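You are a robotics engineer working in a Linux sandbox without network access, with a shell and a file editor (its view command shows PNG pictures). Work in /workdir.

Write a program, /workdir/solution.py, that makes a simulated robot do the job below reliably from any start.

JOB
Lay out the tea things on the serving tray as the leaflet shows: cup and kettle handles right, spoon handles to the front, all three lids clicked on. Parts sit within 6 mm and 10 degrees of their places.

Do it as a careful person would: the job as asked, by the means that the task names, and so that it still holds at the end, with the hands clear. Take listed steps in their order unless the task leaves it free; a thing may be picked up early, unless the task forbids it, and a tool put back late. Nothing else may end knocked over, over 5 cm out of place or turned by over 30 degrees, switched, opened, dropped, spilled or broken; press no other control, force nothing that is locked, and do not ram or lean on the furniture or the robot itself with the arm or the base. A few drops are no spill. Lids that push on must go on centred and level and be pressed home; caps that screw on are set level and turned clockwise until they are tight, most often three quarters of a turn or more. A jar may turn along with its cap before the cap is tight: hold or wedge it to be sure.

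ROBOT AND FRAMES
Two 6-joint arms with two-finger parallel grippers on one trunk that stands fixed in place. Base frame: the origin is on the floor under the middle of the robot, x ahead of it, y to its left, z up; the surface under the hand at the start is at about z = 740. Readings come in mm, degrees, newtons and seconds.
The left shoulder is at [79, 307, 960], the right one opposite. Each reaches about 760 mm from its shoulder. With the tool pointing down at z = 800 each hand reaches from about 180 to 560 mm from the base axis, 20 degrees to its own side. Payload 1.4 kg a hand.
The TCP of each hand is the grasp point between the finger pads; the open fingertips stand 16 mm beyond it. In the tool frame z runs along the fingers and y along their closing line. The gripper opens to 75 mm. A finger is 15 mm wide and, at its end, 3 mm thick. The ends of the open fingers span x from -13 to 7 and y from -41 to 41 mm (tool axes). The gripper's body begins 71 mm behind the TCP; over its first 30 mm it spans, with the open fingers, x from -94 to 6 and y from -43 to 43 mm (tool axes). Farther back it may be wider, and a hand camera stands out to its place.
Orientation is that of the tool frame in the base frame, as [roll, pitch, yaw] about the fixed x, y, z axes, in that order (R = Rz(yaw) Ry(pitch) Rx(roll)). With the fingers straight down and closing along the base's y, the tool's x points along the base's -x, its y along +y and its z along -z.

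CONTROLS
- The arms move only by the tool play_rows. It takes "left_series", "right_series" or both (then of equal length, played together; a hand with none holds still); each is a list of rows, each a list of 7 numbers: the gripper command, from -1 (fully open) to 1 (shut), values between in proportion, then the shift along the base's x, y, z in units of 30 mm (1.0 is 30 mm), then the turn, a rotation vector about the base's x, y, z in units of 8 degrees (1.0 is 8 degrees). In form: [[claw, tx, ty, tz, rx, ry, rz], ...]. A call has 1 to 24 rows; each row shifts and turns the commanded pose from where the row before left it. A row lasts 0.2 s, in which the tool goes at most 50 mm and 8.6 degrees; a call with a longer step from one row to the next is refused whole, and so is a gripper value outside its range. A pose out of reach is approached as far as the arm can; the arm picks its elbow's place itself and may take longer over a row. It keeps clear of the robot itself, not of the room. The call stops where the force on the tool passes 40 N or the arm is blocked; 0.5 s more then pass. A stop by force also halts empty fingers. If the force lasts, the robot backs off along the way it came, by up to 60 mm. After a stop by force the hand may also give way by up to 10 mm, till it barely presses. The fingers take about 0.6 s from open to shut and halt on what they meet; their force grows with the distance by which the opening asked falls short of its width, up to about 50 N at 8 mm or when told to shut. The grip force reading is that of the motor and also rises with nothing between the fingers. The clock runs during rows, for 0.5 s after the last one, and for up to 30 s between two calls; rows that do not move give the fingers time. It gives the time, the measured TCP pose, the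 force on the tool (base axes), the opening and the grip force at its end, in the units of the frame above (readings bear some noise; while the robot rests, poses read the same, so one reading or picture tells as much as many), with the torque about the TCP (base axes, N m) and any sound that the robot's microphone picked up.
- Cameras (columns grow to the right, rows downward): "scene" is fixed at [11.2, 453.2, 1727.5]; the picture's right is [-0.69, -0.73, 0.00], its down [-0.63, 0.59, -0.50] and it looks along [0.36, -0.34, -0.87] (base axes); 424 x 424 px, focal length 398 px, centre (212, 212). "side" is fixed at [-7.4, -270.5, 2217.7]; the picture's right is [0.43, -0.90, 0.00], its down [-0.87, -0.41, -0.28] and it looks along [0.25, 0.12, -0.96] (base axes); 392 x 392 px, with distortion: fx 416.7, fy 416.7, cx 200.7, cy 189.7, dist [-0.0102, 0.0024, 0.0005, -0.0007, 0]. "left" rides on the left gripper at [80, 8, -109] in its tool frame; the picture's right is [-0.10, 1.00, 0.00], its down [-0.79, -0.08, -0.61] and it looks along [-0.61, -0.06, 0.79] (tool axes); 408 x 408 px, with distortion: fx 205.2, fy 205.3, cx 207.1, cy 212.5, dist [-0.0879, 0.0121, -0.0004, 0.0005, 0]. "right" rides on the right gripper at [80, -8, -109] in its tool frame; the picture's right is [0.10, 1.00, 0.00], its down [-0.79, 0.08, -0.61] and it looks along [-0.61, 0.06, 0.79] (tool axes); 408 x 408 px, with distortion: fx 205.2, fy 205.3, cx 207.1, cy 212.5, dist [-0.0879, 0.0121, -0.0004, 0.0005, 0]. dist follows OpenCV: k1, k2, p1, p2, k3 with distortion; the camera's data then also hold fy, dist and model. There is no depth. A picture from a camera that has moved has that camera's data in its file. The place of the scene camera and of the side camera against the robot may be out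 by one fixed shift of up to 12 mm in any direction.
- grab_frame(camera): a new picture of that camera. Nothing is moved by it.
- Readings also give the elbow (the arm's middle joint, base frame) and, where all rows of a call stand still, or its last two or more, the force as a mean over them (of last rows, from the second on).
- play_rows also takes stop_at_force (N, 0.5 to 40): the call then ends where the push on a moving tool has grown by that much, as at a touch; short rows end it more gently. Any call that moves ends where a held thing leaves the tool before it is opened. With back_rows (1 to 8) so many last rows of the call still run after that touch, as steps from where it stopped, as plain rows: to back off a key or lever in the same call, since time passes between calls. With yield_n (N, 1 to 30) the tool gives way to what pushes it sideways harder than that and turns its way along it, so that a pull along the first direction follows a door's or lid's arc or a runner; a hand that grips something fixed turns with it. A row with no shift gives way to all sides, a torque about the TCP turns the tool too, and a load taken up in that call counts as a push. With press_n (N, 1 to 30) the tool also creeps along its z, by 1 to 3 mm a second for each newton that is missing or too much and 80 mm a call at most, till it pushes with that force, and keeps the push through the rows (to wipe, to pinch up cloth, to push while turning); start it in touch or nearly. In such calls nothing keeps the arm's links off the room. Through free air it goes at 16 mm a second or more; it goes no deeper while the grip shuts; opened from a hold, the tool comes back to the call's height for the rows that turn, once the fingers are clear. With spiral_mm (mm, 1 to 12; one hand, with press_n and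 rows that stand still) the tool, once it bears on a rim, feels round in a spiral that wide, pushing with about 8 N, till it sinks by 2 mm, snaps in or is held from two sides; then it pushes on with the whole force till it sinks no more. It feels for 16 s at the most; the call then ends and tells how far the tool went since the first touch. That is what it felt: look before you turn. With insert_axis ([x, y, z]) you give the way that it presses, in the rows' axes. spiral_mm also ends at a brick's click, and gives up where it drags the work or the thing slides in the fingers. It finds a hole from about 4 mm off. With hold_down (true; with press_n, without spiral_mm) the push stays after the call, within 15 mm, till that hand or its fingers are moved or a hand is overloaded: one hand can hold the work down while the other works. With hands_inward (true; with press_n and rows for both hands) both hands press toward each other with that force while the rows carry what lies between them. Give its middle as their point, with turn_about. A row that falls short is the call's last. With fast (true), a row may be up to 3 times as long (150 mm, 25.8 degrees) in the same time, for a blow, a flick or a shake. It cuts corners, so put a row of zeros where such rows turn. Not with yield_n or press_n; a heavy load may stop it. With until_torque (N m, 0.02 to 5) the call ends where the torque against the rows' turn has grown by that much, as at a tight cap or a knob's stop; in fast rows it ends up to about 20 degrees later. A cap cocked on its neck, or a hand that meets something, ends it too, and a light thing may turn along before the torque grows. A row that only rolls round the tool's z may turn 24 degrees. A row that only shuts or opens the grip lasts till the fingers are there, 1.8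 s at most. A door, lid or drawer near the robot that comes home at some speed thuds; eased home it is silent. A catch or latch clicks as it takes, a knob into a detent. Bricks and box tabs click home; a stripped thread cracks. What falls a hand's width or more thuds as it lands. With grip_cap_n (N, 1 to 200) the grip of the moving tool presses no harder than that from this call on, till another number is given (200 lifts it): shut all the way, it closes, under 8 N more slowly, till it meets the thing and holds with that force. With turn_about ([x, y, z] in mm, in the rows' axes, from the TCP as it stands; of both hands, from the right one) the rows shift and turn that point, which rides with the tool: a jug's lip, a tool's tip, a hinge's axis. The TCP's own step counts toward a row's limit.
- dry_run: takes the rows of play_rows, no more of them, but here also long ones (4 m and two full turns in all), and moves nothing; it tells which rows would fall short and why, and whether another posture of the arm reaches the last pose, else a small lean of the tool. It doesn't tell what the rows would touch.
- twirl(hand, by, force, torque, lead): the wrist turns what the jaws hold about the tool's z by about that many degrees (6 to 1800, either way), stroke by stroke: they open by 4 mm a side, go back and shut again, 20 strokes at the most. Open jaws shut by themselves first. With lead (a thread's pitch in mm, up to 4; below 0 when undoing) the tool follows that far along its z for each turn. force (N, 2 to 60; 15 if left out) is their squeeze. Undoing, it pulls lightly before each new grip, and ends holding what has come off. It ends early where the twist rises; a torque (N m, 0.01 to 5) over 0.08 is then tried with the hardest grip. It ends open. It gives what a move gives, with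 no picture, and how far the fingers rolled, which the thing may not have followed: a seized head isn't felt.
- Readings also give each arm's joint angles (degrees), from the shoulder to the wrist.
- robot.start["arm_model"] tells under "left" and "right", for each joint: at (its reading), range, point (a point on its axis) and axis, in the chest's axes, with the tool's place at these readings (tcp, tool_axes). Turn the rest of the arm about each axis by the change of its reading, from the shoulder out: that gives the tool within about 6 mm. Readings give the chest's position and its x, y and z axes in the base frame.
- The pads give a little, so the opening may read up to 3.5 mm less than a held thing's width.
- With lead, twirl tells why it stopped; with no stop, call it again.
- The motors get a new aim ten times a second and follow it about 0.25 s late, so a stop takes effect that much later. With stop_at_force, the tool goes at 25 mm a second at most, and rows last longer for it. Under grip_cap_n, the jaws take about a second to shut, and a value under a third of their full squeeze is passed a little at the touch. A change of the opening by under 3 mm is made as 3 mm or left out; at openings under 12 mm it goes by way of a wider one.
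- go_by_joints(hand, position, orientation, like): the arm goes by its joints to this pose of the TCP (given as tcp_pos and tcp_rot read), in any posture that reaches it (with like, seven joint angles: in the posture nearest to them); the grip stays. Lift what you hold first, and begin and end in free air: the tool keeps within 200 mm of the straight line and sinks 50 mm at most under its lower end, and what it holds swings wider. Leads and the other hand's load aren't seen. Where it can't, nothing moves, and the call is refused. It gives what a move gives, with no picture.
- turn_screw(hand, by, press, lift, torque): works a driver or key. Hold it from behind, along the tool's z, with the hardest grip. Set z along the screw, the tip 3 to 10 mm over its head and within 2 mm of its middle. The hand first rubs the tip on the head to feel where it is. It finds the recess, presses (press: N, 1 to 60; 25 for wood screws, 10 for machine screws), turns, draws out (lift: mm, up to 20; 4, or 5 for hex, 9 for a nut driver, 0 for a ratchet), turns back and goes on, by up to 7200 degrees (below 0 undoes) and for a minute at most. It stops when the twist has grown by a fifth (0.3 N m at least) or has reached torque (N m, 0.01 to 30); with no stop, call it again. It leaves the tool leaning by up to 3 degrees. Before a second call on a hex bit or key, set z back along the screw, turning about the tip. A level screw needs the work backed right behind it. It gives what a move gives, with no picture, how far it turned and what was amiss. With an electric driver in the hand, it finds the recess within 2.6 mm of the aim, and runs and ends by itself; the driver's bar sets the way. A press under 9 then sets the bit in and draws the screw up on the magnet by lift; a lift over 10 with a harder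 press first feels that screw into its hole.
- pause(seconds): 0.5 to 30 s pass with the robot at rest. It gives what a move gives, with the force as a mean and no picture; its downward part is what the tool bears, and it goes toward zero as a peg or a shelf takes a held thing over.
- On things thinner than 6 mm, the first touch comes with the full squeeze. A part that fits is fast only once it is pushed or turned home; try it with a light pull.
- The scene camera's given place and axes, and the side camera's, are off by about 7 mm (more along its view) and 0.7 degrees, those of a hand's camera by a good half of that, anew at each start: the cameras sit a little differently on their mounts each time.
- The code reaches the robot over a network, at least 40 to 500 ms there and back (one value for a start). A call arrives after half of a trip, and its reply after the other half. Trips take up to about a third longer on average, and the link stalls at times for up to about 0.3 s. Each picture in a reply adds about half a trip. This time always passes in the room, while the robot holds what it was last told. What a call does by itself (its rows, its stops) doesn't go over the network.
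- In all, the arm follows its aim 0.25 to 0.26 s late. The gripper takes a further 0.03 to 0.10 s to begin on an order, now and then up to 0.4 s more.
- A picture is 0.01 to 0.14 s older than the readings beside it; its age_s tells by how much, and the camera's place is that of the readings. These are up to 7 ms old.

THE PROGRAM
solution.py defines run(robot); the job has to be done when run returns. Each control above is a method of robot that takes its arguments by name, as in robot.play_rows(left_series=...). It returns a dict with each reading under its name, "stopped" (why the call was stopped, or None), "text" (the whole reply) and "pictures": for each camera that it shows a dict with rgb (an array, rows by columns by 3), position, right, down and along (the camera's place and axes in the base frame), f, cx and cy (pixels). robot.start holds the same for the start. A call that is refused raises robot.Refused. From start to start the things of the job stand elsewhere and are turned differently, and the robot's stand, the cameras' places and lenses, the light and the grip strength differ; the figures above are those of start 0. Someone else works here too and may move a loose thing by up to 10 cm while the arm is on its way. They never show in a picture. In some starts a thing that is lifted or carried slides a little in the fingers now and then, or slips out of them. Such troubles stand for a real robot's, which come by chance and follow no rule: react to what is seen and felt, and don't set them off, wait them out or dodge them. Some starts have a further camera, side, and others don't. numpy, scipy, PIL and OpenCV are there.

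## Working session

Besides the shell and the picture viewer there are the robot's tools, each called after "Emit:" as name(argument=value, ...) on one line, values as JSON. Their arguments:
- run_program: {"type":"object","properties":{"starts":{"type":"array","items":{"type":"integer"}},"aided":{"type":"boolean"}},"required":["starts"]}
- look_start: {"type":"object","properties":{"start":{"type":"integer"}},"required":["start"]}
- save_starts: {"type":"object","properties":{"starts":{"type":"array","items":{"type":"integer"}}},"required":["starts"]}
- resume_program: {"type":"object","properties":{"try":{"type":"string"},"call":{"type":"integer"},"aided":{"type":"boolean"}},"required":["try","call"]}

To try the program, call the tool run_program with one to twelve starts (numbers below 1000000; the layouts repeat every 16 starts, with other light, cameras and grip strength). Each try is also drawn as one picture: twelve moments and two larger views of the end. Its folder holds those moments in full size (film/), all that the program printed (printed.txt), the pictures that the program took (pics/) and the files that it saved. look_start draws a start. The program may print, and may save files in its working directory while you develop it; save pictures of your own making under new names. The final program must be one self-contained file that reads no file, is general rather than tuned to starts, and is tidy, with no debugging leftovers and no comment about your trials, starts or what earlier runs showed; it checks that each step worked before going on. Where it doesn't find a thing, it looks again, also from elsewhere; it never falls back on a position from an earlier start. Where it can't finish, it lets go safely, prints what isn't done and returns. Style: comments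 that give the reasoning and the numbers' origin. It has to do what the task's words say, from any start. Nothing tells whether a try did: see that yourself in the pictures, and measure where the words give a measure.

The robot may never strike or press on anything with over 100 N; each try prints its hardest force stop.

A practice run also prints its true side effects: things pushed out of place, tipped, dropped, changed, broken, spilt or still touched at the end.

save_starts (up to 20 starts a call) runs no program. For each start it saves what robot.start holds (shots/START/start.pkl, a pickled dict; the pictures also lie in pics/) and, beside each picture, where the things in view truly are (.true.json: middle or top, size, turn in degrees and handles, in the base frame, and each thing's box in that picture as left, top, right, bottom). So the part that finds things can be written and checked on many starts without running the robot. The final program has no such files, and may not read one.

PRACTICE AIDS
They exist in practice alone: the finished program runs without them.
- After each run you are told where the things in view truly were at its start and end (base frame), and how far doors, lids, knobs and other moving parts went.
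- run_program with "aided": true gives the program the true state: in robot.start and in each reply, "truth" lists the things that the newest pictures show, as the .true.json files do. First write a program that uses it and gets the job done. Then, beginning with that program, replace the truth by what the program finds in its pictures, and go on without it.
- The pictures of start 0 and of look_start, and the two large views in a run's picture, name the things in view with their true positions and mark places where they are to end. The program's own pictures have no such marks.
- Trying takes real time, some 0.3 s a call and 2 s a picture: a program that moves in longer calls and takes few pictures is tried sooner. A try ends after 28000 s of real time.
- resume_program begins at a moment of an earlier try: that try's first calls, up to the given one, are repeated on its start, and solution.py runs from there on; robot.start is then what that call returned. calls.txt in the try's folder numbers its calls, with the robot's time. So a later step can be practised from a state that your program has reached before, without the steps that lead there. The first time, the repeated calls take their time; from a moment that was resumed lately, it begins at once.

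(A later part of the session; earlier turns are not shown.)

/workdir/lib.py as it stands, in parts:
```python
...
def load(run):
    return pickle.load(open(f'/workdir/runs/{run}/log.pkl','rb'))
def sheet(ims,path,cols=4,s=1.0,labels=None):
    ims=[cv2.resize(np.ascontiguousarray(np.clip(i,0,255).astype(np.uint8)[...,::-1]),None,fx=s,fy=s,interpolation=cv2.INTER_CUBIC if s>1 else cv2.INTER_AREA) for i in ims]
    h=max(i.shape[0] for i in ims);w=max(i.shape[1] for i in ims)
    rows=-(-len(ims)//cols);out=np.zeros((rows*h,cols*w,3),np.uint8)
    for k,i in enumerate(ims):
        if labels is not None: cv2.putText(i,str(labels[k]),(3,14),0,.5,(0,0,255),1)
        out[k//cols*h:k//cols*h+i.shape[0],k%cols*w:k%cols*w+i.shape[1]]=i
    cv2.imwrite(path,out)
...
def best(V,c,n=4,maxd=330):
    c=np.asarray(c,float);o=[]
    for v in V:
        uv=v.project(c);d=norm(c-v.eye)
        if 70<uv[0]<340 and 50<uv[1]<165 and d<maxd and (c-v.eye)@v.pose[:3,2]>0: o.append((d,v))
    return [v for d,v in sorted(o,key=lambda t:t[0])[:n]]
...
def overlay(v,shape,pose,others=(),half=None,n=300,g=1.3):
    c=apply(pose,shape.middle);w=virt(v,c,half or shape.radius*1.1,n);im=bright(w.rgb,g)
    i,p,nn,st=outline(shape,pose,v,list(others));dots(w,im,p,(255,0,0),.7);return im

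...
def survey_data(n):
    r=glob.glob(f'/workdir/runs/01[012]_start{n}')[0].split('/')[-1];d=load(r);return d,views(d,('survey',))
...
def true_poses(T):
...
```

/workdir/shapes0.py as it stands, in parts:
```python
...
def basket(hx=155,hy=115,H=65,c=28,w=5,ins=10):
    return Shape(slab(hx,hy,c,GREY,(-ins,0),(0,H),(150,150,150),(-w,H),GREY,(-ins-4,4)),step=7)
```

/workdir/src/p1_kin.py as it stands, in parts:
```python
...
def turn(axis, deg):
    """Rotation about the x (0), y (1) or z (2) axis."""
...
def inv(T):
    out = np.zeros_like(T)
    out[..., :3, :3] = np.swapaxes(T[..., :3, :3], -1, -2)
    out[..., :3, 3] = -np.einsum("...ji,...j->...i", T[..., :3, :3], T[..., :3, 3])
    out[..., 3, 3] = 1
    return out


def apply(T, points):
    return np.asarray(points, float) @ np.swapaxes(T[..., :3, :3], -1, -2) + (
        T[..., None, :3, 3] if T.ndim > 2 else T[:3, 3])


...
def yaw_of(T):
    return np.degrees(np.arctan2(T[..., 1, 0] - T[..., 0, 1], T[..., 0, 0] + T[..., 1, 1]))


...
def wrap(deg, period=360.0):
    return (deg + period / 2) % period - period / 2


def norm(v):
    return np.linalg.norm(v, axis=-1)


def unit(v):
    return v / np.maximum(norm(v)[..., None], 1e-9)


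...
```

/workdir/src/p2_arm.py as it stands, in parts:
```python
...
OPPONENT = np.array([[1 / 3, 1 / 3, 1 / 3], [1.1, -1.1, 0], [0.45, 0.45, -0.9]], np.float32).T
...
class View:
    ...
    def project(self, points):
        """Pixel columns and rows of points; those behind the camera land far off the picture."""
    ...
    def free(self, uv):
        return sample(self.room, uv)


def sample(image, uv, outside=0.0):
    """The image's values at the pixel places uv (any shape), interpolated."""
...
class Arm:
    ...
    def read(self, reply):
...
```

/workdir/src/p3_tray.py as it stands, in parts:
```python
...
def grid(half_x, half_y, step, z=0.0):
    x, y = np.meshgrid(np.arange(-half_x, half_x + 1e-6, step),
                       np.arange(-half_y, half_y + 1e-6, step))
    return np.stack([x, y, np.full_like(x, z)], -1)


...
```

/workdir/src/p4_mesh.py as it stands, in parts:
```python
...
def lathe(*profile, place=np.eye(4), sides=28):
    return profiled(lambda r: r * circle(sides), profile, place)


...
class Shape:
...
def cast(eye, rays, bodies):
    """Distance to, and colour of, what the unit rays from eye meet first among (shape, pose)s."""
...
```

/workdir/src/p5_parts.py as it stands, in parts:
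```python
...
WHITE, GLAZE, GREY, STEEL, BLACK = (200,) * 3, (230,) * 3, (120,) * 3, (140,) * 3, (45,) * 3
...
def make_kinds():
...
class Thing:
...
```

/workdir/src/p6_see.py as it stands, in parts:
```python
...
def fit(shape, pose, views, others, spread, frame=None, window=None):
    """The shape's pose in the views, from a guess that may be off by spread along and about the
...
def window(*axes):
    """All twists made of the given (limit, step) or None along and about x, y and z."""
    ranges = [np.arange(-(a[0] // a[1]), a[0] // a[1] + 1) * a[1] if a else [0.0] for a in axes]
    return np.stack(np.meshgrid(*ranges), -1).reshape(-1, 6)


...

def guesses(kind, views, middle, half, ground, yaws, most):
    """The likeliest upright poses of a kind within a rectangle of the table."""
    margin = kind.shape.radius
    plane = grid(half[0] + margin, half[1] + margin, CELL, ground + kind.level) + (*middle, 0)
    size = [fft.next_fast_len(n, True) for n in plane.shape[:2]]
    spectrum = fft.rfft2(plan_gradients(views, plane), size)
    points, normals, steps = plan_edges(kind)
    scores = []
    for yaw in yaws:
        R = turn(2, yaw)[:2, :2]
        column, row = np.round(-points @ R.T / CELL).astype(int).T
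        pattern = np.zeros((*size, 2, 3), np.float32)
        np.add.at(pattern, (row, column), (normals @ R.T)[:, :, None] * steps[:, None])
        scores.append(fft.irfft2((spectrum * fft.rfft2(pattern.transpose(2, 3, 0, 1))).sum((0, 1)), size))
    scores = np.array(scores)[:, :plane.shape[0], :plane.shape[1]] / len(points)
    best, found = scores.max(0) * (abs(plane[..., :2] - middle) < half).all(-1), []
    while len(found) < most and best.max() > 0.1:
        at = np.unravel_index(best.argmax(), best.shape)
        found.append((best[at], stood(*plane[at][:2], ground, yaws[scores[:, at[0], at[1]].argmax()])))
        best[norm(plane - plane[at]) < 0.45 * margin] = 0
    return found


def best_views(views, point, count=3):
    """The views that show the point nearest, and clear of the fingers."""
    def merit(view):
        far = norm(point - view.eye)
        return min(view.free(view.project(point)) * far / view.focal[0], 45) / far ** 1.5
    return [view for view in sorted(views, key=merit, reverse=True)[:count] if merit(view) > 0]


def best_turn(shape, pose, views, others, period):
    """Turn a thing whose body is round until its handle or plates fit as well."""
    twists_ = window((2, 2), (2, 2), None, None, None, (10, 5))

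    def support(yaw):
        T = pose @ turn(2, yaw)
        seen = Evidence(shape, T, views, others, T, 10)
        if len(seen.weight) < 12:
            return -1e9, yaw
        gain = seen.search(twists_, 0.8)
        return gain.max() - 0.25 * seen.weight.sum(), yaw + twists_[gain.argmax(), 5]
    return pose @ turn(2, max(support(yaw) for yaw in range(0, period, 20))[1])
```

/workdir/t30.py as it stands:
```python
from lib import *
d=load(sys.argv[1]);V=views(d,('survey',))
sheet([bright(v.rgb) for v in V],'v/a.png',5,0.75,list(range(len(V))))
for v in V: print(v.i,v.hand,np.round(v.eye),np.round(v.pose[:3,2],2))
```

View /workdir/v/a.png

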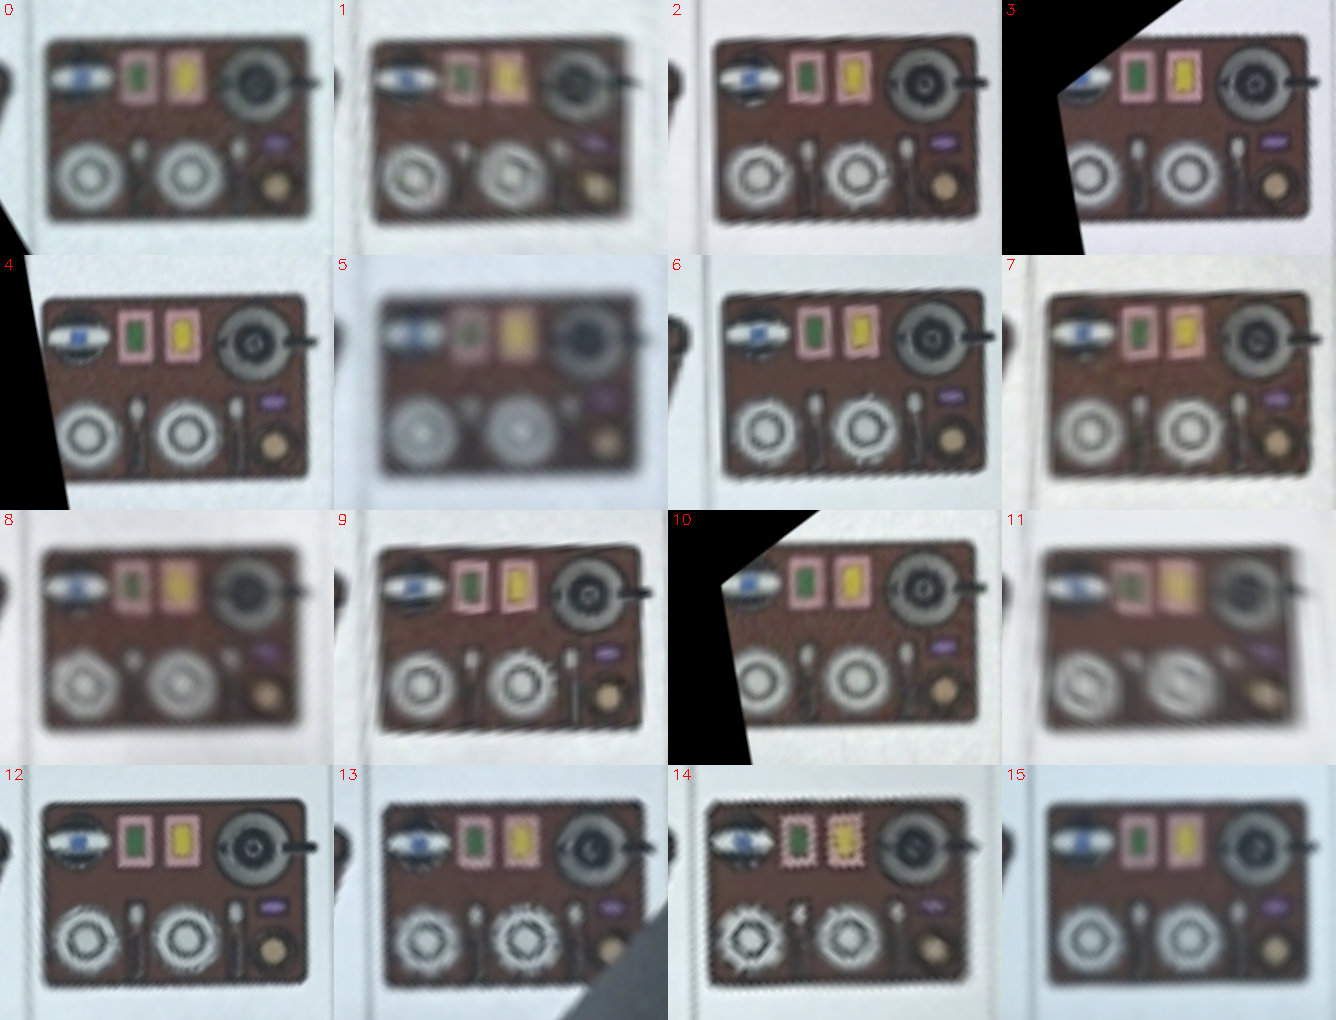

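```bash
cd /workdir && python3 - <<'E'
s=open('src/p6_see.py').read()
s=s.replace('''def guesses(kind, views, middle, half, ground, yaws, most):
    """The likeliest upright poses of a kind within a rectangle of the table."""''','''def guesses(kind, views, middle, half, ground, yaws, most, taken):
    """The likeliest upright poses of a kind within a rectangle of the table, off the taken things."""''')
s=s.replace('''    best, found = scores.max(0) * (abs(plane[..., :2] - middle) < half).all(-1), []
''','''    best, found = scores.max(0) * (abs(plane[..., :2] - middle) < half).all(-1), []
    for thing in taken:
        best[thing.covers(plane)] = 0
''')
s+='''

UPRIGHT = np.array([6, 6, 1.2, 0.2, 0.2, 8])      # how far a guess at a standing thing may be off


def find(kind, views, middle, half, ground, things, taken, most=3):
    """Things of a kind within a rectangle of the table: (score, pose), the likeliest first."""
    round_body = kind.name in ("cup", "kettle", "stand")
    yaws = np.arange(0, kind.period, 10) if kind.period and not round_body else [0]
    bodies, found = [thing.body for thing in things], []
    for _, pose in guesses(kind, views, middle, half, ground, yaws, most, taken):
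        near = best_views(views, apply(pose, kind.shape.middle))
        if not near:
            continue
        if round_body:
            pose = best_turn(kind.shape, pose, near, bodies, kind.period)
        pose, score, _ = fit(kind.shape, pose, near, bodies, UPRIGHT, window=window(
            (4.5, 1.5), (4.5, 1.5), None, None, None, (9, 3) if kind.period else None))
        found.append((score, pose))
    return sorted(found, key=lambda entry: -entry[0])
'''
open('src/p6_see.py','w').write(s)
s=open('src/p5_parts.py').read()
s+='''
    def covers(self, points):
        """Which of the points lie over or under the thing."""
        local, shape = apply(inv(self.pose), points)[..., :2], self.kind.shape
        if self.kind.period in (0, 360) and abs(shape.low[0] - shape.low[1]) < 9:
            return norm(local) < -shape.low[1]
        return ((local > shape.low[:2]) & (local < shape.high[:2])).all(-1)
'''
open('src/p5_parts.py','w').write(s)
E
cat > t34.py <<'E'
from lib import *
K=make_kinds();L=pickle.load(open('leaf.pkl','rb'))
for n in map(int,sys.argv[1:]):
    d,V=survey_data(n);TP=true_poses(d['truth']);x,y=d['tray'][:2,3];t=time.time()
    things=[Thing(K['tray'],d['tray']),Thing(K['leaflet'],L[n])];out=[]
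    sc,P=find(K['basket'],V,(420,480),(150,150),740,things,things,2)[0];basket=Thing(K['basket'],P);taken=list(things);things.append(basket);out.append(f'basket {sc:.2f}')
    for name in ('kettle','napkin pack','glass','saucer','cup','coaster','kettle lid','tea lid','sugar lid','tea pack','sugar pack','tea tub','sugar tub','stand','sweet','spoon'):
        k=K[name];left=name in('kettle','glass','napkin pack')
        if name=='saucer': taken.append(basket)
        F=find(k,V,*((basket.pose[:2,3],(160,160),744) if left else ((500,-150),(350,480),740)),things,taken,k.count+2)
        s=name+':'
        for i,(sc,P) in enumerate(F[:k.count+1]):
            s+=f' {sc:.2f}'
            if i<k.count:
                th=Thing(k,P);things.append(th);taken.append(th)
                if name in TP:
                    Q=min(TP[name],key=lambda Q:norm(P[:2,3]-Q[:2,3]));e=norm(P[:2,3]-Q[:2,3]);a=wrap(yaw_of(P)-yaw_of(Q),k.period) if k.period else 0
                    if e>15 or abs(a)>5: s+=f'(!!{e:.0f},{a:.0f})'
        out.append(s)
    print(n,f'{time.time()-t:.0f}s','|'.join(out))
    pickle.dump([(t.kind.name,t.pose) for t in things],open(f'v/things{n}.pkl','wb'))
E
(OMP_NUM_THREADS=1 python3 t34.py 0 1 2 3 4 5 6 7 > v/o1.txt & OMP_NUM_THREADS=1 python3 t34.py 8 9 10 11 12 13 14 15 > v/o2.txt; wait); cat v/o1.txt v/o2.txt
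```

```text
0 8s basket 0.29|kettle: 0.55 0.16|napkin pack: 0.77 0.25|glass: 0.72 0.18|saucer: 0.66 0.61 0.10|cup: 0.57 0.54 0.25|coaster: 0.51 0.11|kettle lid: 0.68 0.17|tea lid: 0.44 0.28|sugar lid: 0.60 0.24|tea pack: 0.69 0.36|sugar pack: 0.71 0.36|tea tub: 0.36 0.32|sugar tub: 0.34 0.17|stand: 0.76 0.12|sweet: 0.56 0.24|spoon: 0.62 0.60 0.54
1 8s basket 0.39|kettle: 0.59 0.14|napkin pack: 0.80 0.25|glass: 0.71 0.12|saucer: 0.70 0.67 0.11|cup: 0.67 0.66 0.28|coaster: 0.67 0.18|kettle lid: 0.74 0.15|tea lid: 0.54 0.25|sugar lid: 0.61 0.26|tea pack: 0.78 0.40|sugar pack: 0.75 0.61|tea tub: 0.51 0.39|sugar tub: 0.41 0.20|stand: 0.75 0.34|sweet: 0.45 0.44|spoon: 0.63 0.54(!!492,-170) 0.53
2 8s basket 0.38|kettle: 0.56 0.10|napkin pack: 0.76 0.13|glass: 0.63 0.14|saucer: 0.63 0.63 0.13|cup: 0.56(!!12,13) 0.53(!!12,-123) 0.30|coaster: 0.61 0.16|kettle lid: 0.70 0.12|tea lid: 0.53 0.24|sugar lid: 0.60 0.20|tea pack: 0.74 0.51|sugar pack: 0.73 0.52|tea tub: 0.43 0.35|sugar tub: 0.34 0.15|stand: 0.72 0.20|sweet: 0.04 0.04|spoon: 0.59 0.43(!!17,-174) 0.39
3 8s basket 0.41|kettle: 0.53(!!11,166) 0.11|napkin pack: 0.80 0.23|glass: 0.84 0.16|saucer: 0.69 0.62 0.09|cup: 0.63(!!12,-10) 0.58(!!13,37) 0.30|coaster: 0.68 0.21|kettle lid: 0.75 0.11|tea lid: 0.63 0.31|sugar lid: 0.65 0.28|tea pack: 0.60 0.07|sugar pack: 0.71 0.39|tea tub: 0.44 0.43|sugar tub: 0.51 0.17|stand: 0.75 0.18|sweet: 0.46 0.23|spoon: 0.66 0.60 0.50
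4 8s basket 0.45|kettle: 0.42(!!7,30) 0.11|napkin pack: 0.74 0.21|glass: 0.68 0.18|saucer: 0.59 0.58 0.07|cup: 0.57 0.56(!!5,-6) 0.17|coaster: 0.52 0.14|kettle lid: 0.64 0.11|tea lid: 0.50 0.23|sugar lid: 0.58 0.24|tea pack: 0.78 0.43|sugar pack: 0.69 0.45|tea tub: 0.41 0.33|sugar tub: 0.39 0.16|stand: 0.78 0.20|sweet: 0.44 0.33|spoon: 0.57 0.53(!!478,-167) 0.49
5 8s basket 0.27|kettle: 0.52 0.13|napkin pack: 0.80 0.21|glass: 0.79 0.12|saucer: 0.67 0.59 0.10|cup: 0.51(!!7,27) 0.45(!!7,-39) 0.30|coaster: 0.62 0.11|kettle lid: 0.66 0.14|tea lid: 0.43 0.17|sugar lid: 0.48 0.20|tea pack: 0.73 0.40|sugar pack: 0.70 0.39|tea tub: 0.41 0.36|sugar tub: 0.40 0.17|stand: 0.71 0.20|sweet: 0.51 0.21|spoon: 0.48(!!371,-4) 0.47(!!346,-4) 0.41
6 8s basket 0.36|kettle: 0.49(!!10,-129) 0.11|napkin pack: 0.76 0.09|glass: 0.56 0.21|saucer: 0.66 0.63 0.13|cup: 0.56(!!10,-12) 0.55(!!10,13) 0.27|coaster: 0.63 0.15|kettle lid: 0.75 0.13|tea lid: 0.48 0.20|sugar lid: 0.53 0.22|tea pack: 0.72 0.13|sugar pack: 0.65 0.38|tea tub: 0.39 0.32|sugar tub: 0.35 0.16|stand: 0.79 0.27|sweet: 0.45 0.27|spoon: 0.55 0.54 0.30
7 8s basket 0.41|kettle: 0.62 0.12|napkin pack: 0.78 0.15|glass: 0.76 0.11|saucer: 0.67 0.67 0.14|cup: 0.56 0.51 0.29|coaster: 0.54 0.11|kettle lid: 0.72 0.20|tea lid: 0.47 0.20|sugar lid: 0.52 0.19|tea pack: 0.70 0.37|sugar pack: 0.71 0.47|tea tub: 0.39 0.34|sugar tub: 0.43 0.18|stand: 0.76 0.26|sweet: 0.54 0.30|spoon: 0.61 0.42(!!6,-173) 0.31
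8 8s basket 0.39|kettle: 0.60 0.11|napkin pack: 0.78 0.25|glass: 0.71 0.12|saucer: 0.62 0.46 0.08|cup: 0.57 0.48(!!7,-58) 0.26|coaster: 0.63 0.13|kettle lid: 0.70 0.13|tea lid: 0.53 0.24|sugar lid: 0.57 0.23|tea pack: 0.72 0.46|sugar pack: 0.71 0.38|tea tub: 0.44 0.39|sugar tub: 0.42 0.18|stand: 0.74 0.25|sweet: 0.47 0.44|spoon: 0.56 0.51(!!468,-176) 0.48
9 8s basket 0.38|kettle: 0.48(!!11,-169) 0.10|napkin pack: 0.73 0.26|glass: 0.60 0.11|saucer: 0.67 0.65 0.09|cup: 0.58(!!11,-11) 0.55(!!11,10) 0.32|coaster: 0.55 0.22|kettle lid: 0.65 0.17|tea lid: 0.53 0.25|sugar lid: 0.59 0.25|tea pack: 0.76 0.51|sugar pack: 0.73 0.41|tea tub: 0.41 0.34|sugar tub: 0.38 0.27|stand: 0.70 0.21|sweet: 0.54 0.51|spoon: 0.58 0.44(!!17,-175) 0.36
10 8s basket 0.35|kettle: 0.57(!!7,155) 0.09|napkin pack: 0.73 0.22|glass: 0.45 0.12|saucer: 0.70 0.65 0.10|cup: 0.59(!!7,12) 0.56(!!6,162) 0.37|coaster: 0.60 0.16|kettle lid: 0.70 0.14|tea lid: 0.45 0.26|sugar lid: 0.59 0.26|tea pack: 0.71 0.40|sugar pack: 0.72 0.42|tea tub: 0.39 0.34|sugar tub: 0.43 0.16|stand: 0.76 0.25|sweet: 0.38 0.19|spoon: 0.63 0.56 0.51
11 8s basket 0.38|kettle: 0.57 0.10|napkin pack: 0.81 0.25|glass: 0.74 0.11|saucer: 0.72 0.66 0.10|cup: 0.56(!!4,84) 0.54 0.26|coaster: 0.66 0.16|kettle lid: 0.70 0.16|tea lid: 0.53 0.27|sugar lid: 0.60 0.28|tea pack: 0.73 0.44|sugar pack: 0.72 0.37|tea tub: 0.56 0.40|sugar tub: 0.41 0.20|stand: 0.77 0.28|sweet: 0.47 0.43|spoon: 0.65 0.64 0.55
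12 8s basket 0.39|kettle: 0.66 0.12|napkin pack: 0.76 0.26|glass: 0.76 0.10|saucer: 0.68 0.65 0.05|cup: 0.59(!!7,-124) 0.58 0.34|coaster: 0.56 0.16|kettle lid: 0.77 0.17|tea lid: 0.48 0.27|sugar lid: 0.55 0.26|tea pack: 0.76 0.41|sugar pack: 0.70 0.36|tea tub: 0.37(!!101,-11) 0.35|sugar tub: 0.33(!!87,9) 0.17|stand: 0.74 0.19|sweet: 0.37 0.23|spoon: 0.66 0.56 0.33
13 8s basket 0.43|kettle: 0.57 0.12|napkin pack: 0.74 0.26|glass: 0.75 0.25|saucer: 0.64 0.60 0.10|cup: 0.59(!!6,-10) 0.54 0.25|coaster: 0.64 0.15|kettle lid: 0.75 0.16|tea lid: 0.46 0.26|sugar lid: 0.60 0.27|tea pack: 0.73 0.41|sugar pack: 0.76 0.41|tea tub: 0.45 0.41|sugar tub: 0.45 0.24|stand: 0.74 0.26|sweet: 0.54 0.23|spoon: 0.59 0.57 0.55
14 8s basket 0.26|kettle: 0.57 0.09|napkin pack: 0.74 0.10|glass: 0.69 0.28|saucer: 0.68 0.65 0.10|cup: 0.65(!!12,-10) 0.56(!!13,96) 0.30|coaster: 0.69 0.20|kettle lid: 0.67 0.14|tea lid: 0.54 0.27|sugar lid: 0.62 0.30|tea pack: 0.81 0.51|sugar pack: 0.75 0.46|tea tub: 0.43 0.38|sugar tub: 0.37 0.21|stand: 0.78 0.19|sweet: 0.45 0.23|spoon: 0.63 0.61 0.52
15 8s basket 0.40|kettle: 0.49(!!5,130) 0.15|napkin pack: 0.78 0.18|glass: 0.76 0.12|saucer: 0.63 0.62 0.06|cup: 0.56(!!6,138) 0.47(!!6,-34) 0.32|coaster: 0.59 0.15|kettle lid: 0.70 0.13|tea lid: 0.49 0.27|sugar lid: 0.62 0.29|tea pack: 0.73 0.06|sugar pack: 0.69 0.37|tea tub: 0.41 0.35|sugar tub: 0.36 0.19|stand: 0.78 0.29|sweet: 0.45 0.22|spoon: 0.56 0.52(!!481,-167) 0.49
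```

```bash
cd /workdir && cat > t35.py <<'E'
from lib import *
K=make_kinds();ims=[];lab=[]
name=sys.argv[1]
for n in map(int,sys.argv[2:]):
    d,V=survey_data(n);TP=true_poses(d['truth']);T=[Thing(K[a],P) for a,P in pickle.load(open(f'v/things{n}.pkl','rb'))]
    for t in T:
        if t.kind.name==name:
            for v in best_views(V,t.middle):
                ims.append(overlay(v,t.kind.shape,t.pose,[o.body for o in T if o is not t],half=t.kind.shape.radius*1.2,n=240,g=1.15));lab.append(f'{n}:{v.i}')
sheet(ims,'v/a.png',6,1,lab)
E
OMP_NUM_THREADS=1 python3 t35.py cup 2 5 10 15
```

```text
(no output)
```

View /workdir/v/a.png

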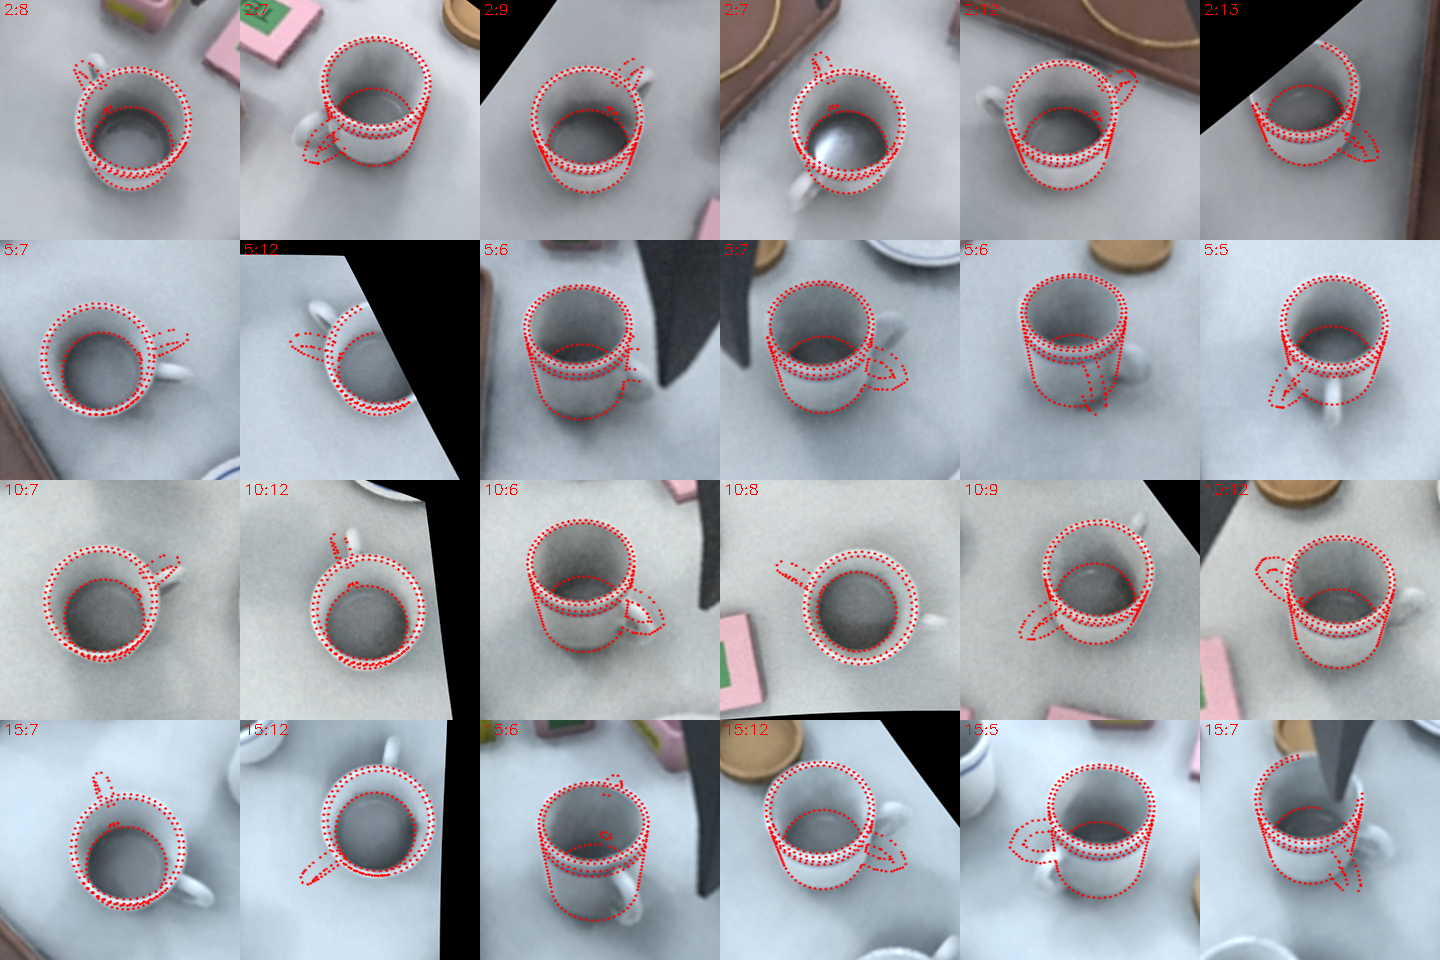

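```bash
cd /workdir && cat > t36.py <<'E'
from lib import *
K=make_kinds()
HANDLES={'cup':(1,7.5,[(34,55),(37,56),(40,56),(43,55),(46,52.5),(49,49),(51,44)]),'kettle':(-1,14,[(56,120),(64,120),(72,120),(80,116),(88,110),(96,102),(101,85)])}
def handle_turn(kind,pose,views,others):
    sign,wide,path=HANDLES[kind.name]
    yaws=np.arange(0,360,1.5)
    pts=np.array([[(x,y,z) for x,z in path] for y in (-wide,0,wide)]).reshape(-1,3)
    W=apply(pose@turn(2,yaws),pts).reshape(len(yaws),3,-1,3)
    tot=np.zeros(len(yaws));cnt=np.zeros(len(yaws))
    body=(BODY[kind.name],pose)
    for v in views:
        uv=v.project(W);L=sign*np.log(sample(v.lab,uv)[...,0]+15)
        c=W[:,1].reshape(-1,3);far=norm(c-v.eye)
        ok=(cast(v.eye,unit(c-v.eye),[body]+others)[0]>far-3).reshape(len(yaws),-1)&(v.free(uv).min(1)>2)
        # seen across the handle
        across=norm(np.cross(unit(W[:,1]-v.eye),unit(W[:,2]-W[:,0])))
        w=ok*across**2/(far.reshape(ok.shape)/250)**2
        ridge=np.minimum(L[:,1]-L[:,0],L[:,1]-L[:,2])
        tot+=(np.tanh(ridge/0.15).clip(-0.3)*w).sum(1);cnt+=w.sum(1)
    s=tot/(cnt+3)
    s=np.convolve(np.r_[s[-2:],s,s[:2]],[1,2,3,2,1],'valid')/9
    i=s.argmax();far=abs(wrap(yaws-yaws[i]))>20
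    return yaws[i],s[i],s[far].max()
BODY={'cup':Shape(lathe(GLAZE,(27,0),(30,62))),'kettle':Shape(lathe(STEEL,(60,0),(58,36),(41,122),(41,132)))}
for name in HANDLES:
  for n in range(16):
    d,V=survey_data(n);TP=true_poses(d['truth']);T=[Thing(K[a],P) for a,P in pickle.load(open(f'v/things{n}.pkl','rb'))];o=''
    for t in T:
        if t.kind.name==name:
            Q=min(TP[name],key=lambda Q:norm(t.pose[:2,3]-Q[:2,3]));B=[o.body for o in T if o is not t];W=best_views(V,t.middle)
            y,s,s2=handle_turn(t.kind,t.pose,W,B);P=t.pose@turn(2,y)
            P2,sc,_=fit(t.kind.shape,P,W,B,UPRIGHT)
            o+=f' err {wrap(yaw_of(P)-yaw_of(Q)):.0f} fit {wrap(yaw_of(P2)-yaw_of(Q)):.0f} ({s:.2f},{s2:.2f})'
    print(name,n,o)
E
OMP_NUM_THREADS=1 python3 t36.py
```

```text
cup 0  err 1 fit 1 (0.78,0.06) err 1 fit 1 (0.53,-0.02)
cup 1  err -1 fit -1 (0.76,0.04) err -0 fit -0 (0.61,-0.02)
cup 2  err -1 fit -0 (0.47,0.03) err 1 fit 0 (0.46,-0.02)
cup 3  err 2 fit 1 (0.66,-0.03) err 1 fit 1 (0.47,0.04)
cup 4  err 0 fit 0 (0.48,-0.00) err 2 fit 1 (0.72,-0.01)
cup 5  err 1 fit 0 (0.62,-0.02) err 1 fit 1 (0.36,0.02)
cup 6  err 0 fit -1 (0.47,0.02) err -0 fit -0 (0.52,-0.01)
cup 7  err 0 fit -1 (0.59,0.04) err 0 fit -0 (0.53,-0.01)
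cup 8  err -0 fit -0 (0.77,-0.01) err 0 fit 0 (0.63,0.03)
cup 9  err -0 fit -0 (0.66,0.06) err -1 fit 1 (0.35,-0.02)
cup 10  err 1 fit 1 (0.72,0.03) err 1 fit -0 (0.39,0.00)
cup 11  err 1 fit 1 (0.73,0.04) err 1 fit 1 (0.67,0.02)
cup 12  err -1 fit -1 (0.67,-0.01) err -1 fit -0 (0.47,0.01)
cup 13  err 1 fit 0 (0.80,-0.01) err 1 fit 1 (0.39,0.01)
cup 14  err 2 fit 0 (0.65,0.07) err -0 fit -1 (0.41,-0.01)
cup 15  err 0 fit -1 (0.76,-0.03) err 1 fit 0 (0.44,0.03)
kettle 0  err -76 fit -75 (0.44,0.34)
kettle 1  err -4 fit -3 (0.41,0.24)
kettle 2  err -5 fit -1 (0.39,0.26)
kettle 3  err 1 fit 1 (0.36,0.27)
kettle 4  err -5 fit -1 (0.48,0.37)
kettle 5  err -3 fit -0 (0.34,0.15)
kettle 6  err -3 fit -1 (0.56,0.19)
kettle 7  err -3 fit -0 (0.28,0.28)
kettle 8  err 0 fit -1 (0.26,0.26)
kettle 9  err 149 fit 149 (0.26,0.24)
kettle 10  err -4 fit -0 (0.53,0.34)
kettle 11  err -4 fit -1 (0.45,0.27)
kettle 12  err -5 fit -0 (0.32,0.23)
kettle 13  err -3 fit 0 (0.56,0.21)
kettle 14  err -10 fit -11 (0.38,0.26)
kettle 15  err 148 fit 147 (0.31,0.28)
```

```bash
cd /workdir && OMP_NUM_THREADS=1 python3 t35.py spoon 2 5 7 9
```

```text
(no output)
```

View /workdir/v/a.png

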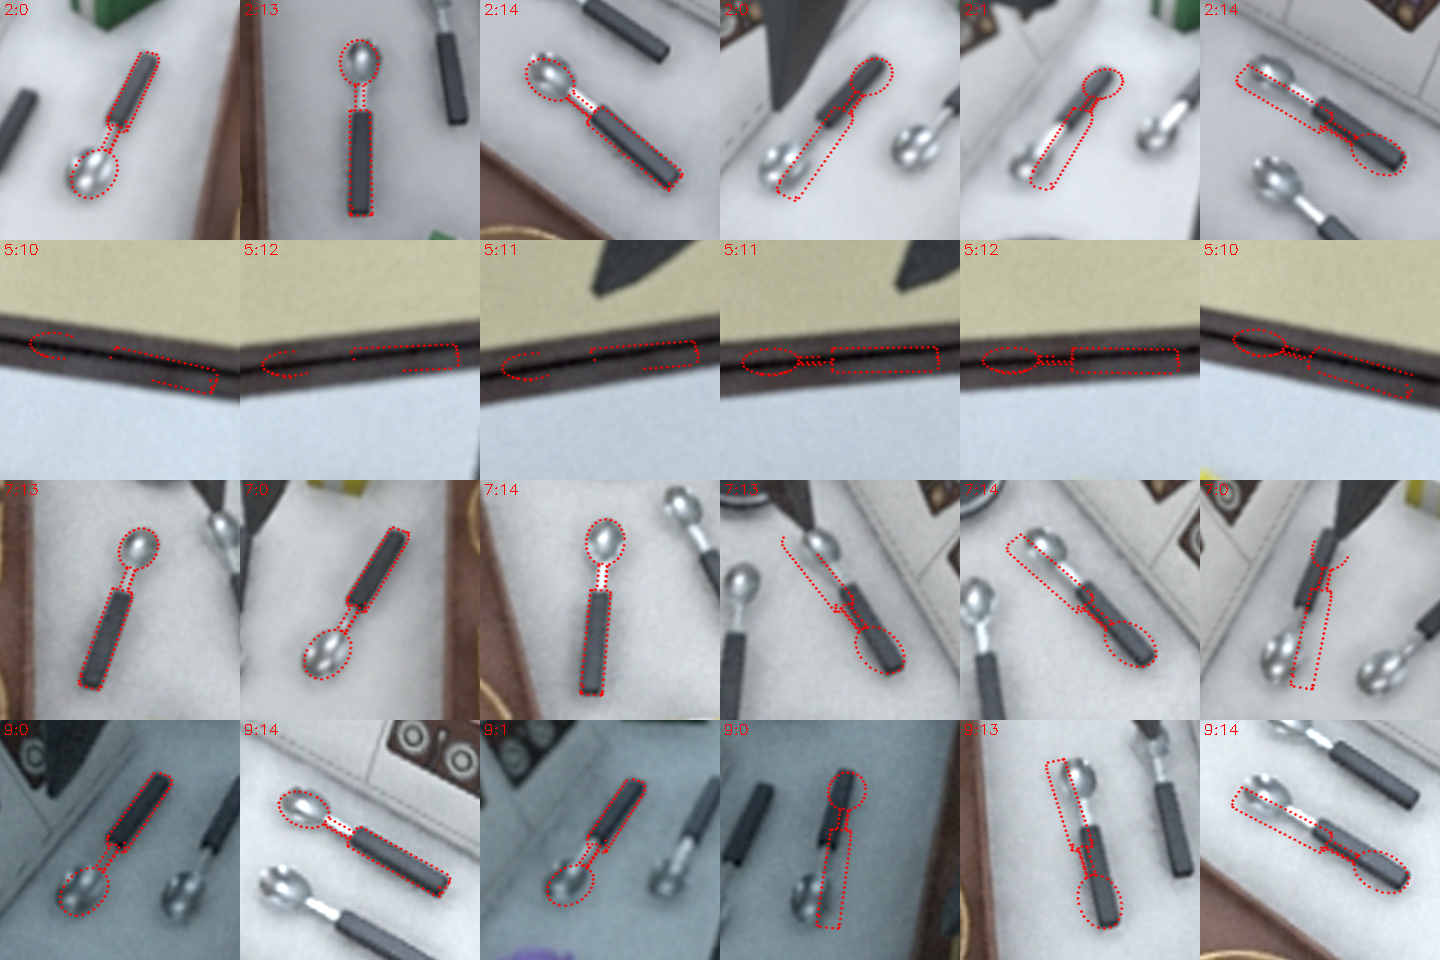

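```bash
cd /workdir && python3 - <<'E'
s=open('src/p6_see.py').read()
i=s.index('def best_turn(')
s=s[:i]+'''def likeness(shape, pose, views, others):
    """How well the colours on and around the shape go with those that it would show there."""
    seen, expected = [], []
    for view in views:
        middle = apply(pose, shape.middle)
        along = unit(middle - view.eye)
        right = unit(np.cross(view.pose[:3, 1], along))
        points = middle + (shape.radius + 8) * grid(1, 1, 0.05)[..., :2] @ [right, np.cross(along, right)]
        rays = unit(points - view.eye).reshape(-1, 3)
        own, colour = cast(view.eye, rays, [(shape, pose)])
        depth, behind = cast(view.eye, rays, others)
        behind[np.isinf(depth)] = WHITE
        shown = np.isfinite(own) & (own < depth + 3)
        uv = view.project(points)
        keep = (cv2.dilate(shown.reshape(41, 41).astype(np.uint8), np.ones((7, 7))) > 0) & (view.free(uv) > 3)
        if keep.sum() > 20:
            for pile, rgb in ((seen, sample(view.rgb, uv)[keep]),
                              (expected, np.where(shown[:, None], colour, behind)[keep.ravel()])):
                tone = np.log(rgb + 25) @ OPPONENT
                pile.append(tone - tone.mean(0))
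    return unit(np.concatenate(seen).ravel()) @ unit(np.concatenate(expected).ravel()) if seen else 0.0


# The upper side of a handle as (x, z), the width that it shows within, and whether it is brighter
# (1) or darker (-1) than what lies behind it.
HANDLES = {"cup": ([(34, 55), (37, 56), (40, 56), (43, 55), (46, 52.5), (49, 49), (51, 44)], 7.5, 1),
           "kettle": ([(56, 120), (64, 120), (72, 120), (80, 116), (88, 110), (96, 102), (101, 85)], 14, -1)}


def handle_turns(kind, pose, views):
    """The turns of a round body at which the pictures show a ridge where its handle would be."""
    path, width, sign = HANDLES[kind.name]
    yaws = np.arange(0, 360, 1.5)
    lines = apply(pose @ turn(2, yaws), [(x, y, z) for y in (-width, 0, width) for x, z in path])
    left, crest, right = np.split(lines, 3, 1)
    total, count = 0, 3
    for view in views:
        uv, rays, far = view.project(lines), unit(crest - view.eye), norm(crest - view.eye)
        a, b, c = np.split(sign * np.log(sample(view.lab, uv)[..., 0] + 15), 3, 1)
        body = Shape(lathe(WHITE, (kind.foot, 0), (path[0][0] - 0.7 * width, kind.level)), step=99)
        clear = cast(view.eye, rays.reshape(-1, 3), [(body, pose)])[0].reshape(far.shape) > far - 3
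        weight = (clear * (view.free(uv).reshape(len(yaws), 3, -1).min(1) > 2)
                  * np.square(norm(np.cross(rays, unit(right - left))) * 250 / far))
        total += (np.tanh(np.minimum(b - a, b - c) / 0.15).clip(-0.3) * weight).sum(1)
        count += weight.sum(1)
    ridge, turns = sum(np.roll(total / count, k) * (3 - abs(k)) for k in range(-2, 3)), []
    while len(turns) < 4 and ridge.max() > (0.5 * turns[0][0] if turns else -9):
        turns.append((ridge.max(), yaws[ridge.argmax()]))
        ridge[abs(wrap(yaws - turns[-1][1])) < 20] = -9
    return [yaw for _, yaw in turns]


UPRIGHT = np.array([6, 6, 1.2, 0.2, 0.2, 8])      # how far a guess at a standing thing may be off


def find(kind, views, middle, half, ground, things, taken, most=3):
    """Things of a kind within a rectangle of the table: (score, pose), the likeliest first."""
    round_body = kind.name in ("cup", "kettle", "stand") or not kind.period
    yaws = [0] if round_body else np.arange(0, kind.period, max(300 / kind.shape.radius, 4))
    bodies, found = [thing.body for thing in things], []
    search = window((4.5, 1.5), (4.5, 1.5), None, None, None, (12, 3) if kind.period else None)
    for _, pose in guesses(kind, views, middle, half, ground, yaws, most, taken):
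        near = best_views(views, apply(pose, kind.shape.middle))
        if not near:
            continue
        turns = range(0, 180, 20) if kind.name == "stand" else [0]
        if kind.name in HANDLES:
            pose = fit(kind.shape, pose, near, bodies, UPRIGHT, window=search)[0]
            turns = handle_turns(kind, pose, near)
        fits = [fit(kind.shape, pose @ turn(2, yaw), near, bodies, UPRIGHT, window=search) for yaw in turns]
        found.append(max(((score * (1 + likeness(kind.shape, T, near, bodies)) / 2, T)
                          for T, score, _ in fits), key=lambda entry: entry[0]))
    return sorted(found, key=lambda entry: -entry[0])
'''
open('src/p6_see.py','w').write(s)
s=open('t34.py').read()
s=s.replace("k.count+2)","k.count+(4 if name in('spoon','sweet') else 2))").replace("if e>15 or","if e>20 or")
open('t34.py','w').write(s)
E
(OMP_NUM_THREADS=1 python3 t34.py 0 1 2 3 4 5 6 7 > v/o1.txt & OMP_NUM_THREADS=1 python3 t34.py 8 9 10 11 12 13 14 15 > v/o2.txt; wait); cat v/o1.txt v/o2.txt | sed 's/napkin pack/nap/; s/kettle lid/klid/; s/sugar /s/g; s/tea /t/g; s/0\././g'
```

```text
0 8s basket .30|kettle: .43 .10|nap: .71 .14|glass: .52 .15|saucer: .46 .41 .07|cup: .44 .44 .17|coaster: .41 .08|klid: .62 .10|tlid: .41 .17|slid: .51 .15|tpack: .64 .29|spack: .65 .29|ttub: .31 .26|stub: .29 .12|stand: .73 .11|sweet: .49 .21|spoon: .58 .56 .38
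1 7s basket .29|kettle: .46 .10|nap: .72 .15|glass: .55 .08|saucer: .52 .49 .08|cup: .56 .55 .20|coaster: .63 .12|klid: .67 .09|tlid: .51 .15|slid: .50 .17|tpack: .74 .32|spack: .66 .39|ttub: .47 .33|stub: .35 .15|stand: .70 .25|sweet: .39 .38|spoon: .58 .58 .39
2 8s basket .31|kettle: .43 .07|nap: .70 .10|glass: .48 .11|saucer: .47 .46 .10|cup: .49 .43 .22|coaster: .55 .10|klid: .65 .07|tlid: .49 .16|slid: .55 .15|tpack: .66 .43|spack: .67 .45|ttub: .36 .30|stub: .29 .11|stand: .69 .13|sweet: .03 .02|spoon: .55 .36(!!425,-76) .35
3 8s basket .31|kettle: .53 .14|nap: .71 .14|glass: .67 .15|saucer: .45 .41 .07|cup: .56 .52 .21|coaster: .65 .14|klid: .69 .05|tlid: .59 .21|slid: .61 .17|tpack: .47 .09|spack: .65 .31|ttub: .38 .37|stub: .46 .12|stand: .70 .15|sweet: .39 .18|spoon: .62 .55 .37
4 7s basket .36|kettle: .39 .07|nap: .67 .16|glass: .54 .14|saucer: .39 .38 .05|cup: .50 .49 .10|coaster: .38 .09|klid: .59 .07|tlid: .47 .14|slid: .51 .18|tpack: .73 .42|spack: .64 .37|ttub: .36 .28|stub: .34 .11|stand: .73 .20|sweet: .38 .25|spoon: .37(!!478,-167) .34(!!519,-3) .33
5 8s basket .30|kettle: .47 .09|nap: .70 .13|glass: .65 .09|saucer: .48 .38 .07|cup: .44 .39 .20|coaster: .59 .08|klid: .60 .08|tlid: .40 .10|slid: .41 .13|tpack: .66 .34|spack: .65 .30|ttub: .35 .30|stub: .35 .11|stand: .65 .12|sweet: .44 .16|spoon: .34(!!371,-5) .32(!!346,-4) .32
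6 8s basket .29|kettle: .43 .08|nap: .70 .06|glass: .37 .12|saucer: .46 .45 .10|cup: .48 .46 .20|coaster: .59 .10|klid: .68 .08|tlid: .45 .12|slid: .49 .15|tpack: .66 .10|spack: .60 .27|ttub: .34 .27|stub: .30 .13|stand: .76 .19|sweet: .38 .17|spoon: .51 .50 .20
7 8s basket .31|kettle: .52 .08|nap: .70 .11|glass: .59 .08|saucer: .51 .50 .10|cup: .45 .44 .20|coaster: .51 .08|klid: .68 .09|tlid: .43 .13|slid: .49 .13|tpack: .63 .31|spack: .65 .34|ttub: .33 .23|stub: .31 .12|stand: .72 .24|sweet: .47 .26|spoon: .57 .56 .18
8 7s basket .31|kettle: .48 .07|nap: .70 .14|glass: .56 .07|saucer: .46 .32 .05|cup: .47 .41 .19|coaster: .61 .08|klid: .64 .08|tlid: .49 .16|slid: .53 .16|tpack: .66 .39|spack: .66 .30|ttub: .39 .33|stub: .37 .13|stand: .70 .16|sweet: .38 .17|spoon: .53 .51 .36
9 8s basket .30|kettle: .44 .06|nap: .66 .17|glass: .44 .09|saucer: .51 .49 .07|cup: .48 .43 .22|coaster: .44 .16|klid: .59 .09|tlid: .48 .15|slid: .51 .19|tpack: .70 .43|spack: .67 .32|ttub: .31 .27|stub: .32 .19|stand: .67 .14|sweet: .48 .21|spoon: .56 .54 .24
10 8s basket .28|kettle: .54 .05|nap: .67 .17|glass: .28 .09|saucer: .52 .44 .08|cup: .53 .52 .29|coaster: .49 .11|klid: .64 .09|tlid: .42 .17|slid: .55 .19|tpack: .65 .31|spack: .66 .35|ttub: .35 .25|stub: .33 .09|stand: .72 .17|sweet: .33 .14|spoon: .39(!!398,-163) .36(!!414,4) .36
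11 8s basket .28|kettle: .45 .05|nap: .73 .16|glass: .58 .08|saucer: .57 .48 .06|cup: .44 .42 .18|coaster: .63 .11|klid: .65 .10|tlid: .50 .18|slid: .57 .20|tpack: .66 .37|spack: .67 .28|ttub: .50 .35|stub: .36 .15|stand: .75 .20|sweet: .40 .37|spoon: .61 .59 .38
12 7s basket .32|kettle: .60 .10|nap: .68 .19|glass: .61 .08|saucer: .47 .44 .04|cup: .54 .46 .25|coaster: .52 .10|klid: .72 .11|tlid: .44 .16|slid: .47 .15|tpack: .70 .33|spack: .64 .30|ttub: .31(!!101,-11) .29|stub: .28(!!87,9) .11|stand: .71 .14|sweet: .31 .17|spoon: .61 .54 .23
13 7s basket .35|kettle: .44 .08|nap: .67 .19|glass: .59 .21|saucer: .47 .41 .07|cup: .51 .42 .18|coaster: .61 .10|klid: .70 .10|tlid: .43 .17|slid: .55 .19|tpack: .67 .33|spack: .69 .34|ttub: .40 .36|stub: .39 .13|stand: .71 .25|sweet: .47 .17|spoon: .54 .35(!!537,-5) .34
14 8s basket .30|kettle: .48 .06|nap: .68 .11|glass: .53 .19|saucer: .49 .46 .07|cup: .56 .51 .22|coaster: .65 .12|klid: .61 .08|tlid: .50 .18|slid: .59 .22|tpack: .76 .43|spack: .70 .39|ttub: .35 .32|stub: .32 .14|stand: .76 .14|sweet: .39 .17|spoon: .58 .56 .37
15 8s basket .31|kettle: .47 .11|nap: .71 .10|glass: .61 .13|saucer: .44 .43 .05|cup: .52 .39 .23|coaster: .56 .11|klid: .63 .08|tlid: .46 .18|slid: .58 .22|tpack: .68 .04|spack: .63 .28|ttub: .36 .31|stub: .32 .14|stand: .76 .18|sweet: .39 .15|spoon: .52 .38(!!492,-168) .34
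```

```bash
cd /workdir && OMP_NUM_THREADS=1 python3 t30.py 011_start2 >/dev/null; python3 - <<'E'
import pickle,numpy as np
for n in range(16):
    T=pickle.load(open(f'/workdir/v/things{n}.pkl','rb'))
    print(n,[(a,np.round(P[:2,3]).astype(int).tolist()) for a,P in T if a in('sweet','kettle lid','tea lid','sugar lid','basket')])
E
```

```text
0 [('basket', [360, 424]), ('kettle lid', [542, 215]), ('tea lid', [519, -425]), ('sugar lid', [568, -537]), ('sweet', [531, 123])]
1 [('basket', [363, 460]), ('kettle lid', [555, 177]), ('tea lid', [565, -413]), ('sugar lid', [476, -558]), ('sweet', [525, 258])]
2 [('basket', [390, 472]), ('kettle lid', [598, 136]), ('tea lid', [534, -439]), ('sugar lid', [521, -535]), ('sweet', [587, -141])]
3 [('basket', [395, 488]), ('kettle lid', [555, 196]), ('tea lid', [562, -366]), ('sugar lid', [538, -516]), ('sweet', [518, 315])]
4 [('basket', [432, 473]), ('kettle lid', [549, 204]), ('tea lid', [512, -405]), ('sugar lid', [454, -536]), ('sweet', [543, -126])]
5 [('basket', [450, 473]), ('kettle lid', [561, 264]), ('tea lid', [529, -432]), ('sugar lid', [505, -530]), ('sweet', [561, 63])]
6 [('basket', [394, 444]), ('kettle lid', [614, 142]), ('tea lid', [533, -432]), ('sugar lid', [524, -532]), ('sweet', [612, 53])]
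7 [('basket', [395, 425]), ('kettle lid', [615, 103]), ('tea lid', [571, -370]), ('sugar lid', [555, -476]), ('sweet', [613, 249])]
8 [('basket', [350, 385]), ('kettle lid', [564, 166]), ('tea lid', [493, -462]), ('sugar lid', [509, -579]), ('sweet', [542, 25])]
9 [('basket', [372, 522]), ('kettle lid', [582, 230]), ('tea lid', [548, -382]), ('sugar lid', [523, -491]), ('sweet', [616, 129])]
10 [('basket', [427, 420]), ('kettle lid', [552, 186]), ('tea lid', [479, -432]), ('sugar lid', [501, -533]), ('sweet', [522, 79])]
11 [('basket', [356, 431]), ('kettle lid', [557, 183]), ('tea lid', [500, -427]), ('sugar lid', [468, -516]), ('sweet', [570, 295])]
12 [('basket', [435, 535]), ('kettle lid', [616, 224]), ('tea lid', [568, -388]), ('sugar lid', [522, -498]), ('sweet', [641, -42])]
13 [('basket', [401, 472]), ('kettle lid', [575, 208]), ('tea lid', [525, -451]), ('sugar lid', [484, -540]), ('sweet', [562, 91])]
14 [('basket', [431, 460]), ('kettle lid', [528, 140]), ('tea lid', [456, -409]), ('sugar lid', [463, -497]), ('sweet', [545, -151])]
15 [('basket', [395, 451]), ('kettle lid', [556, 254]), ('tea lid', [493, -441]), ('sugar lid', [521, -525]), ('sweet', [566, 114])]
```

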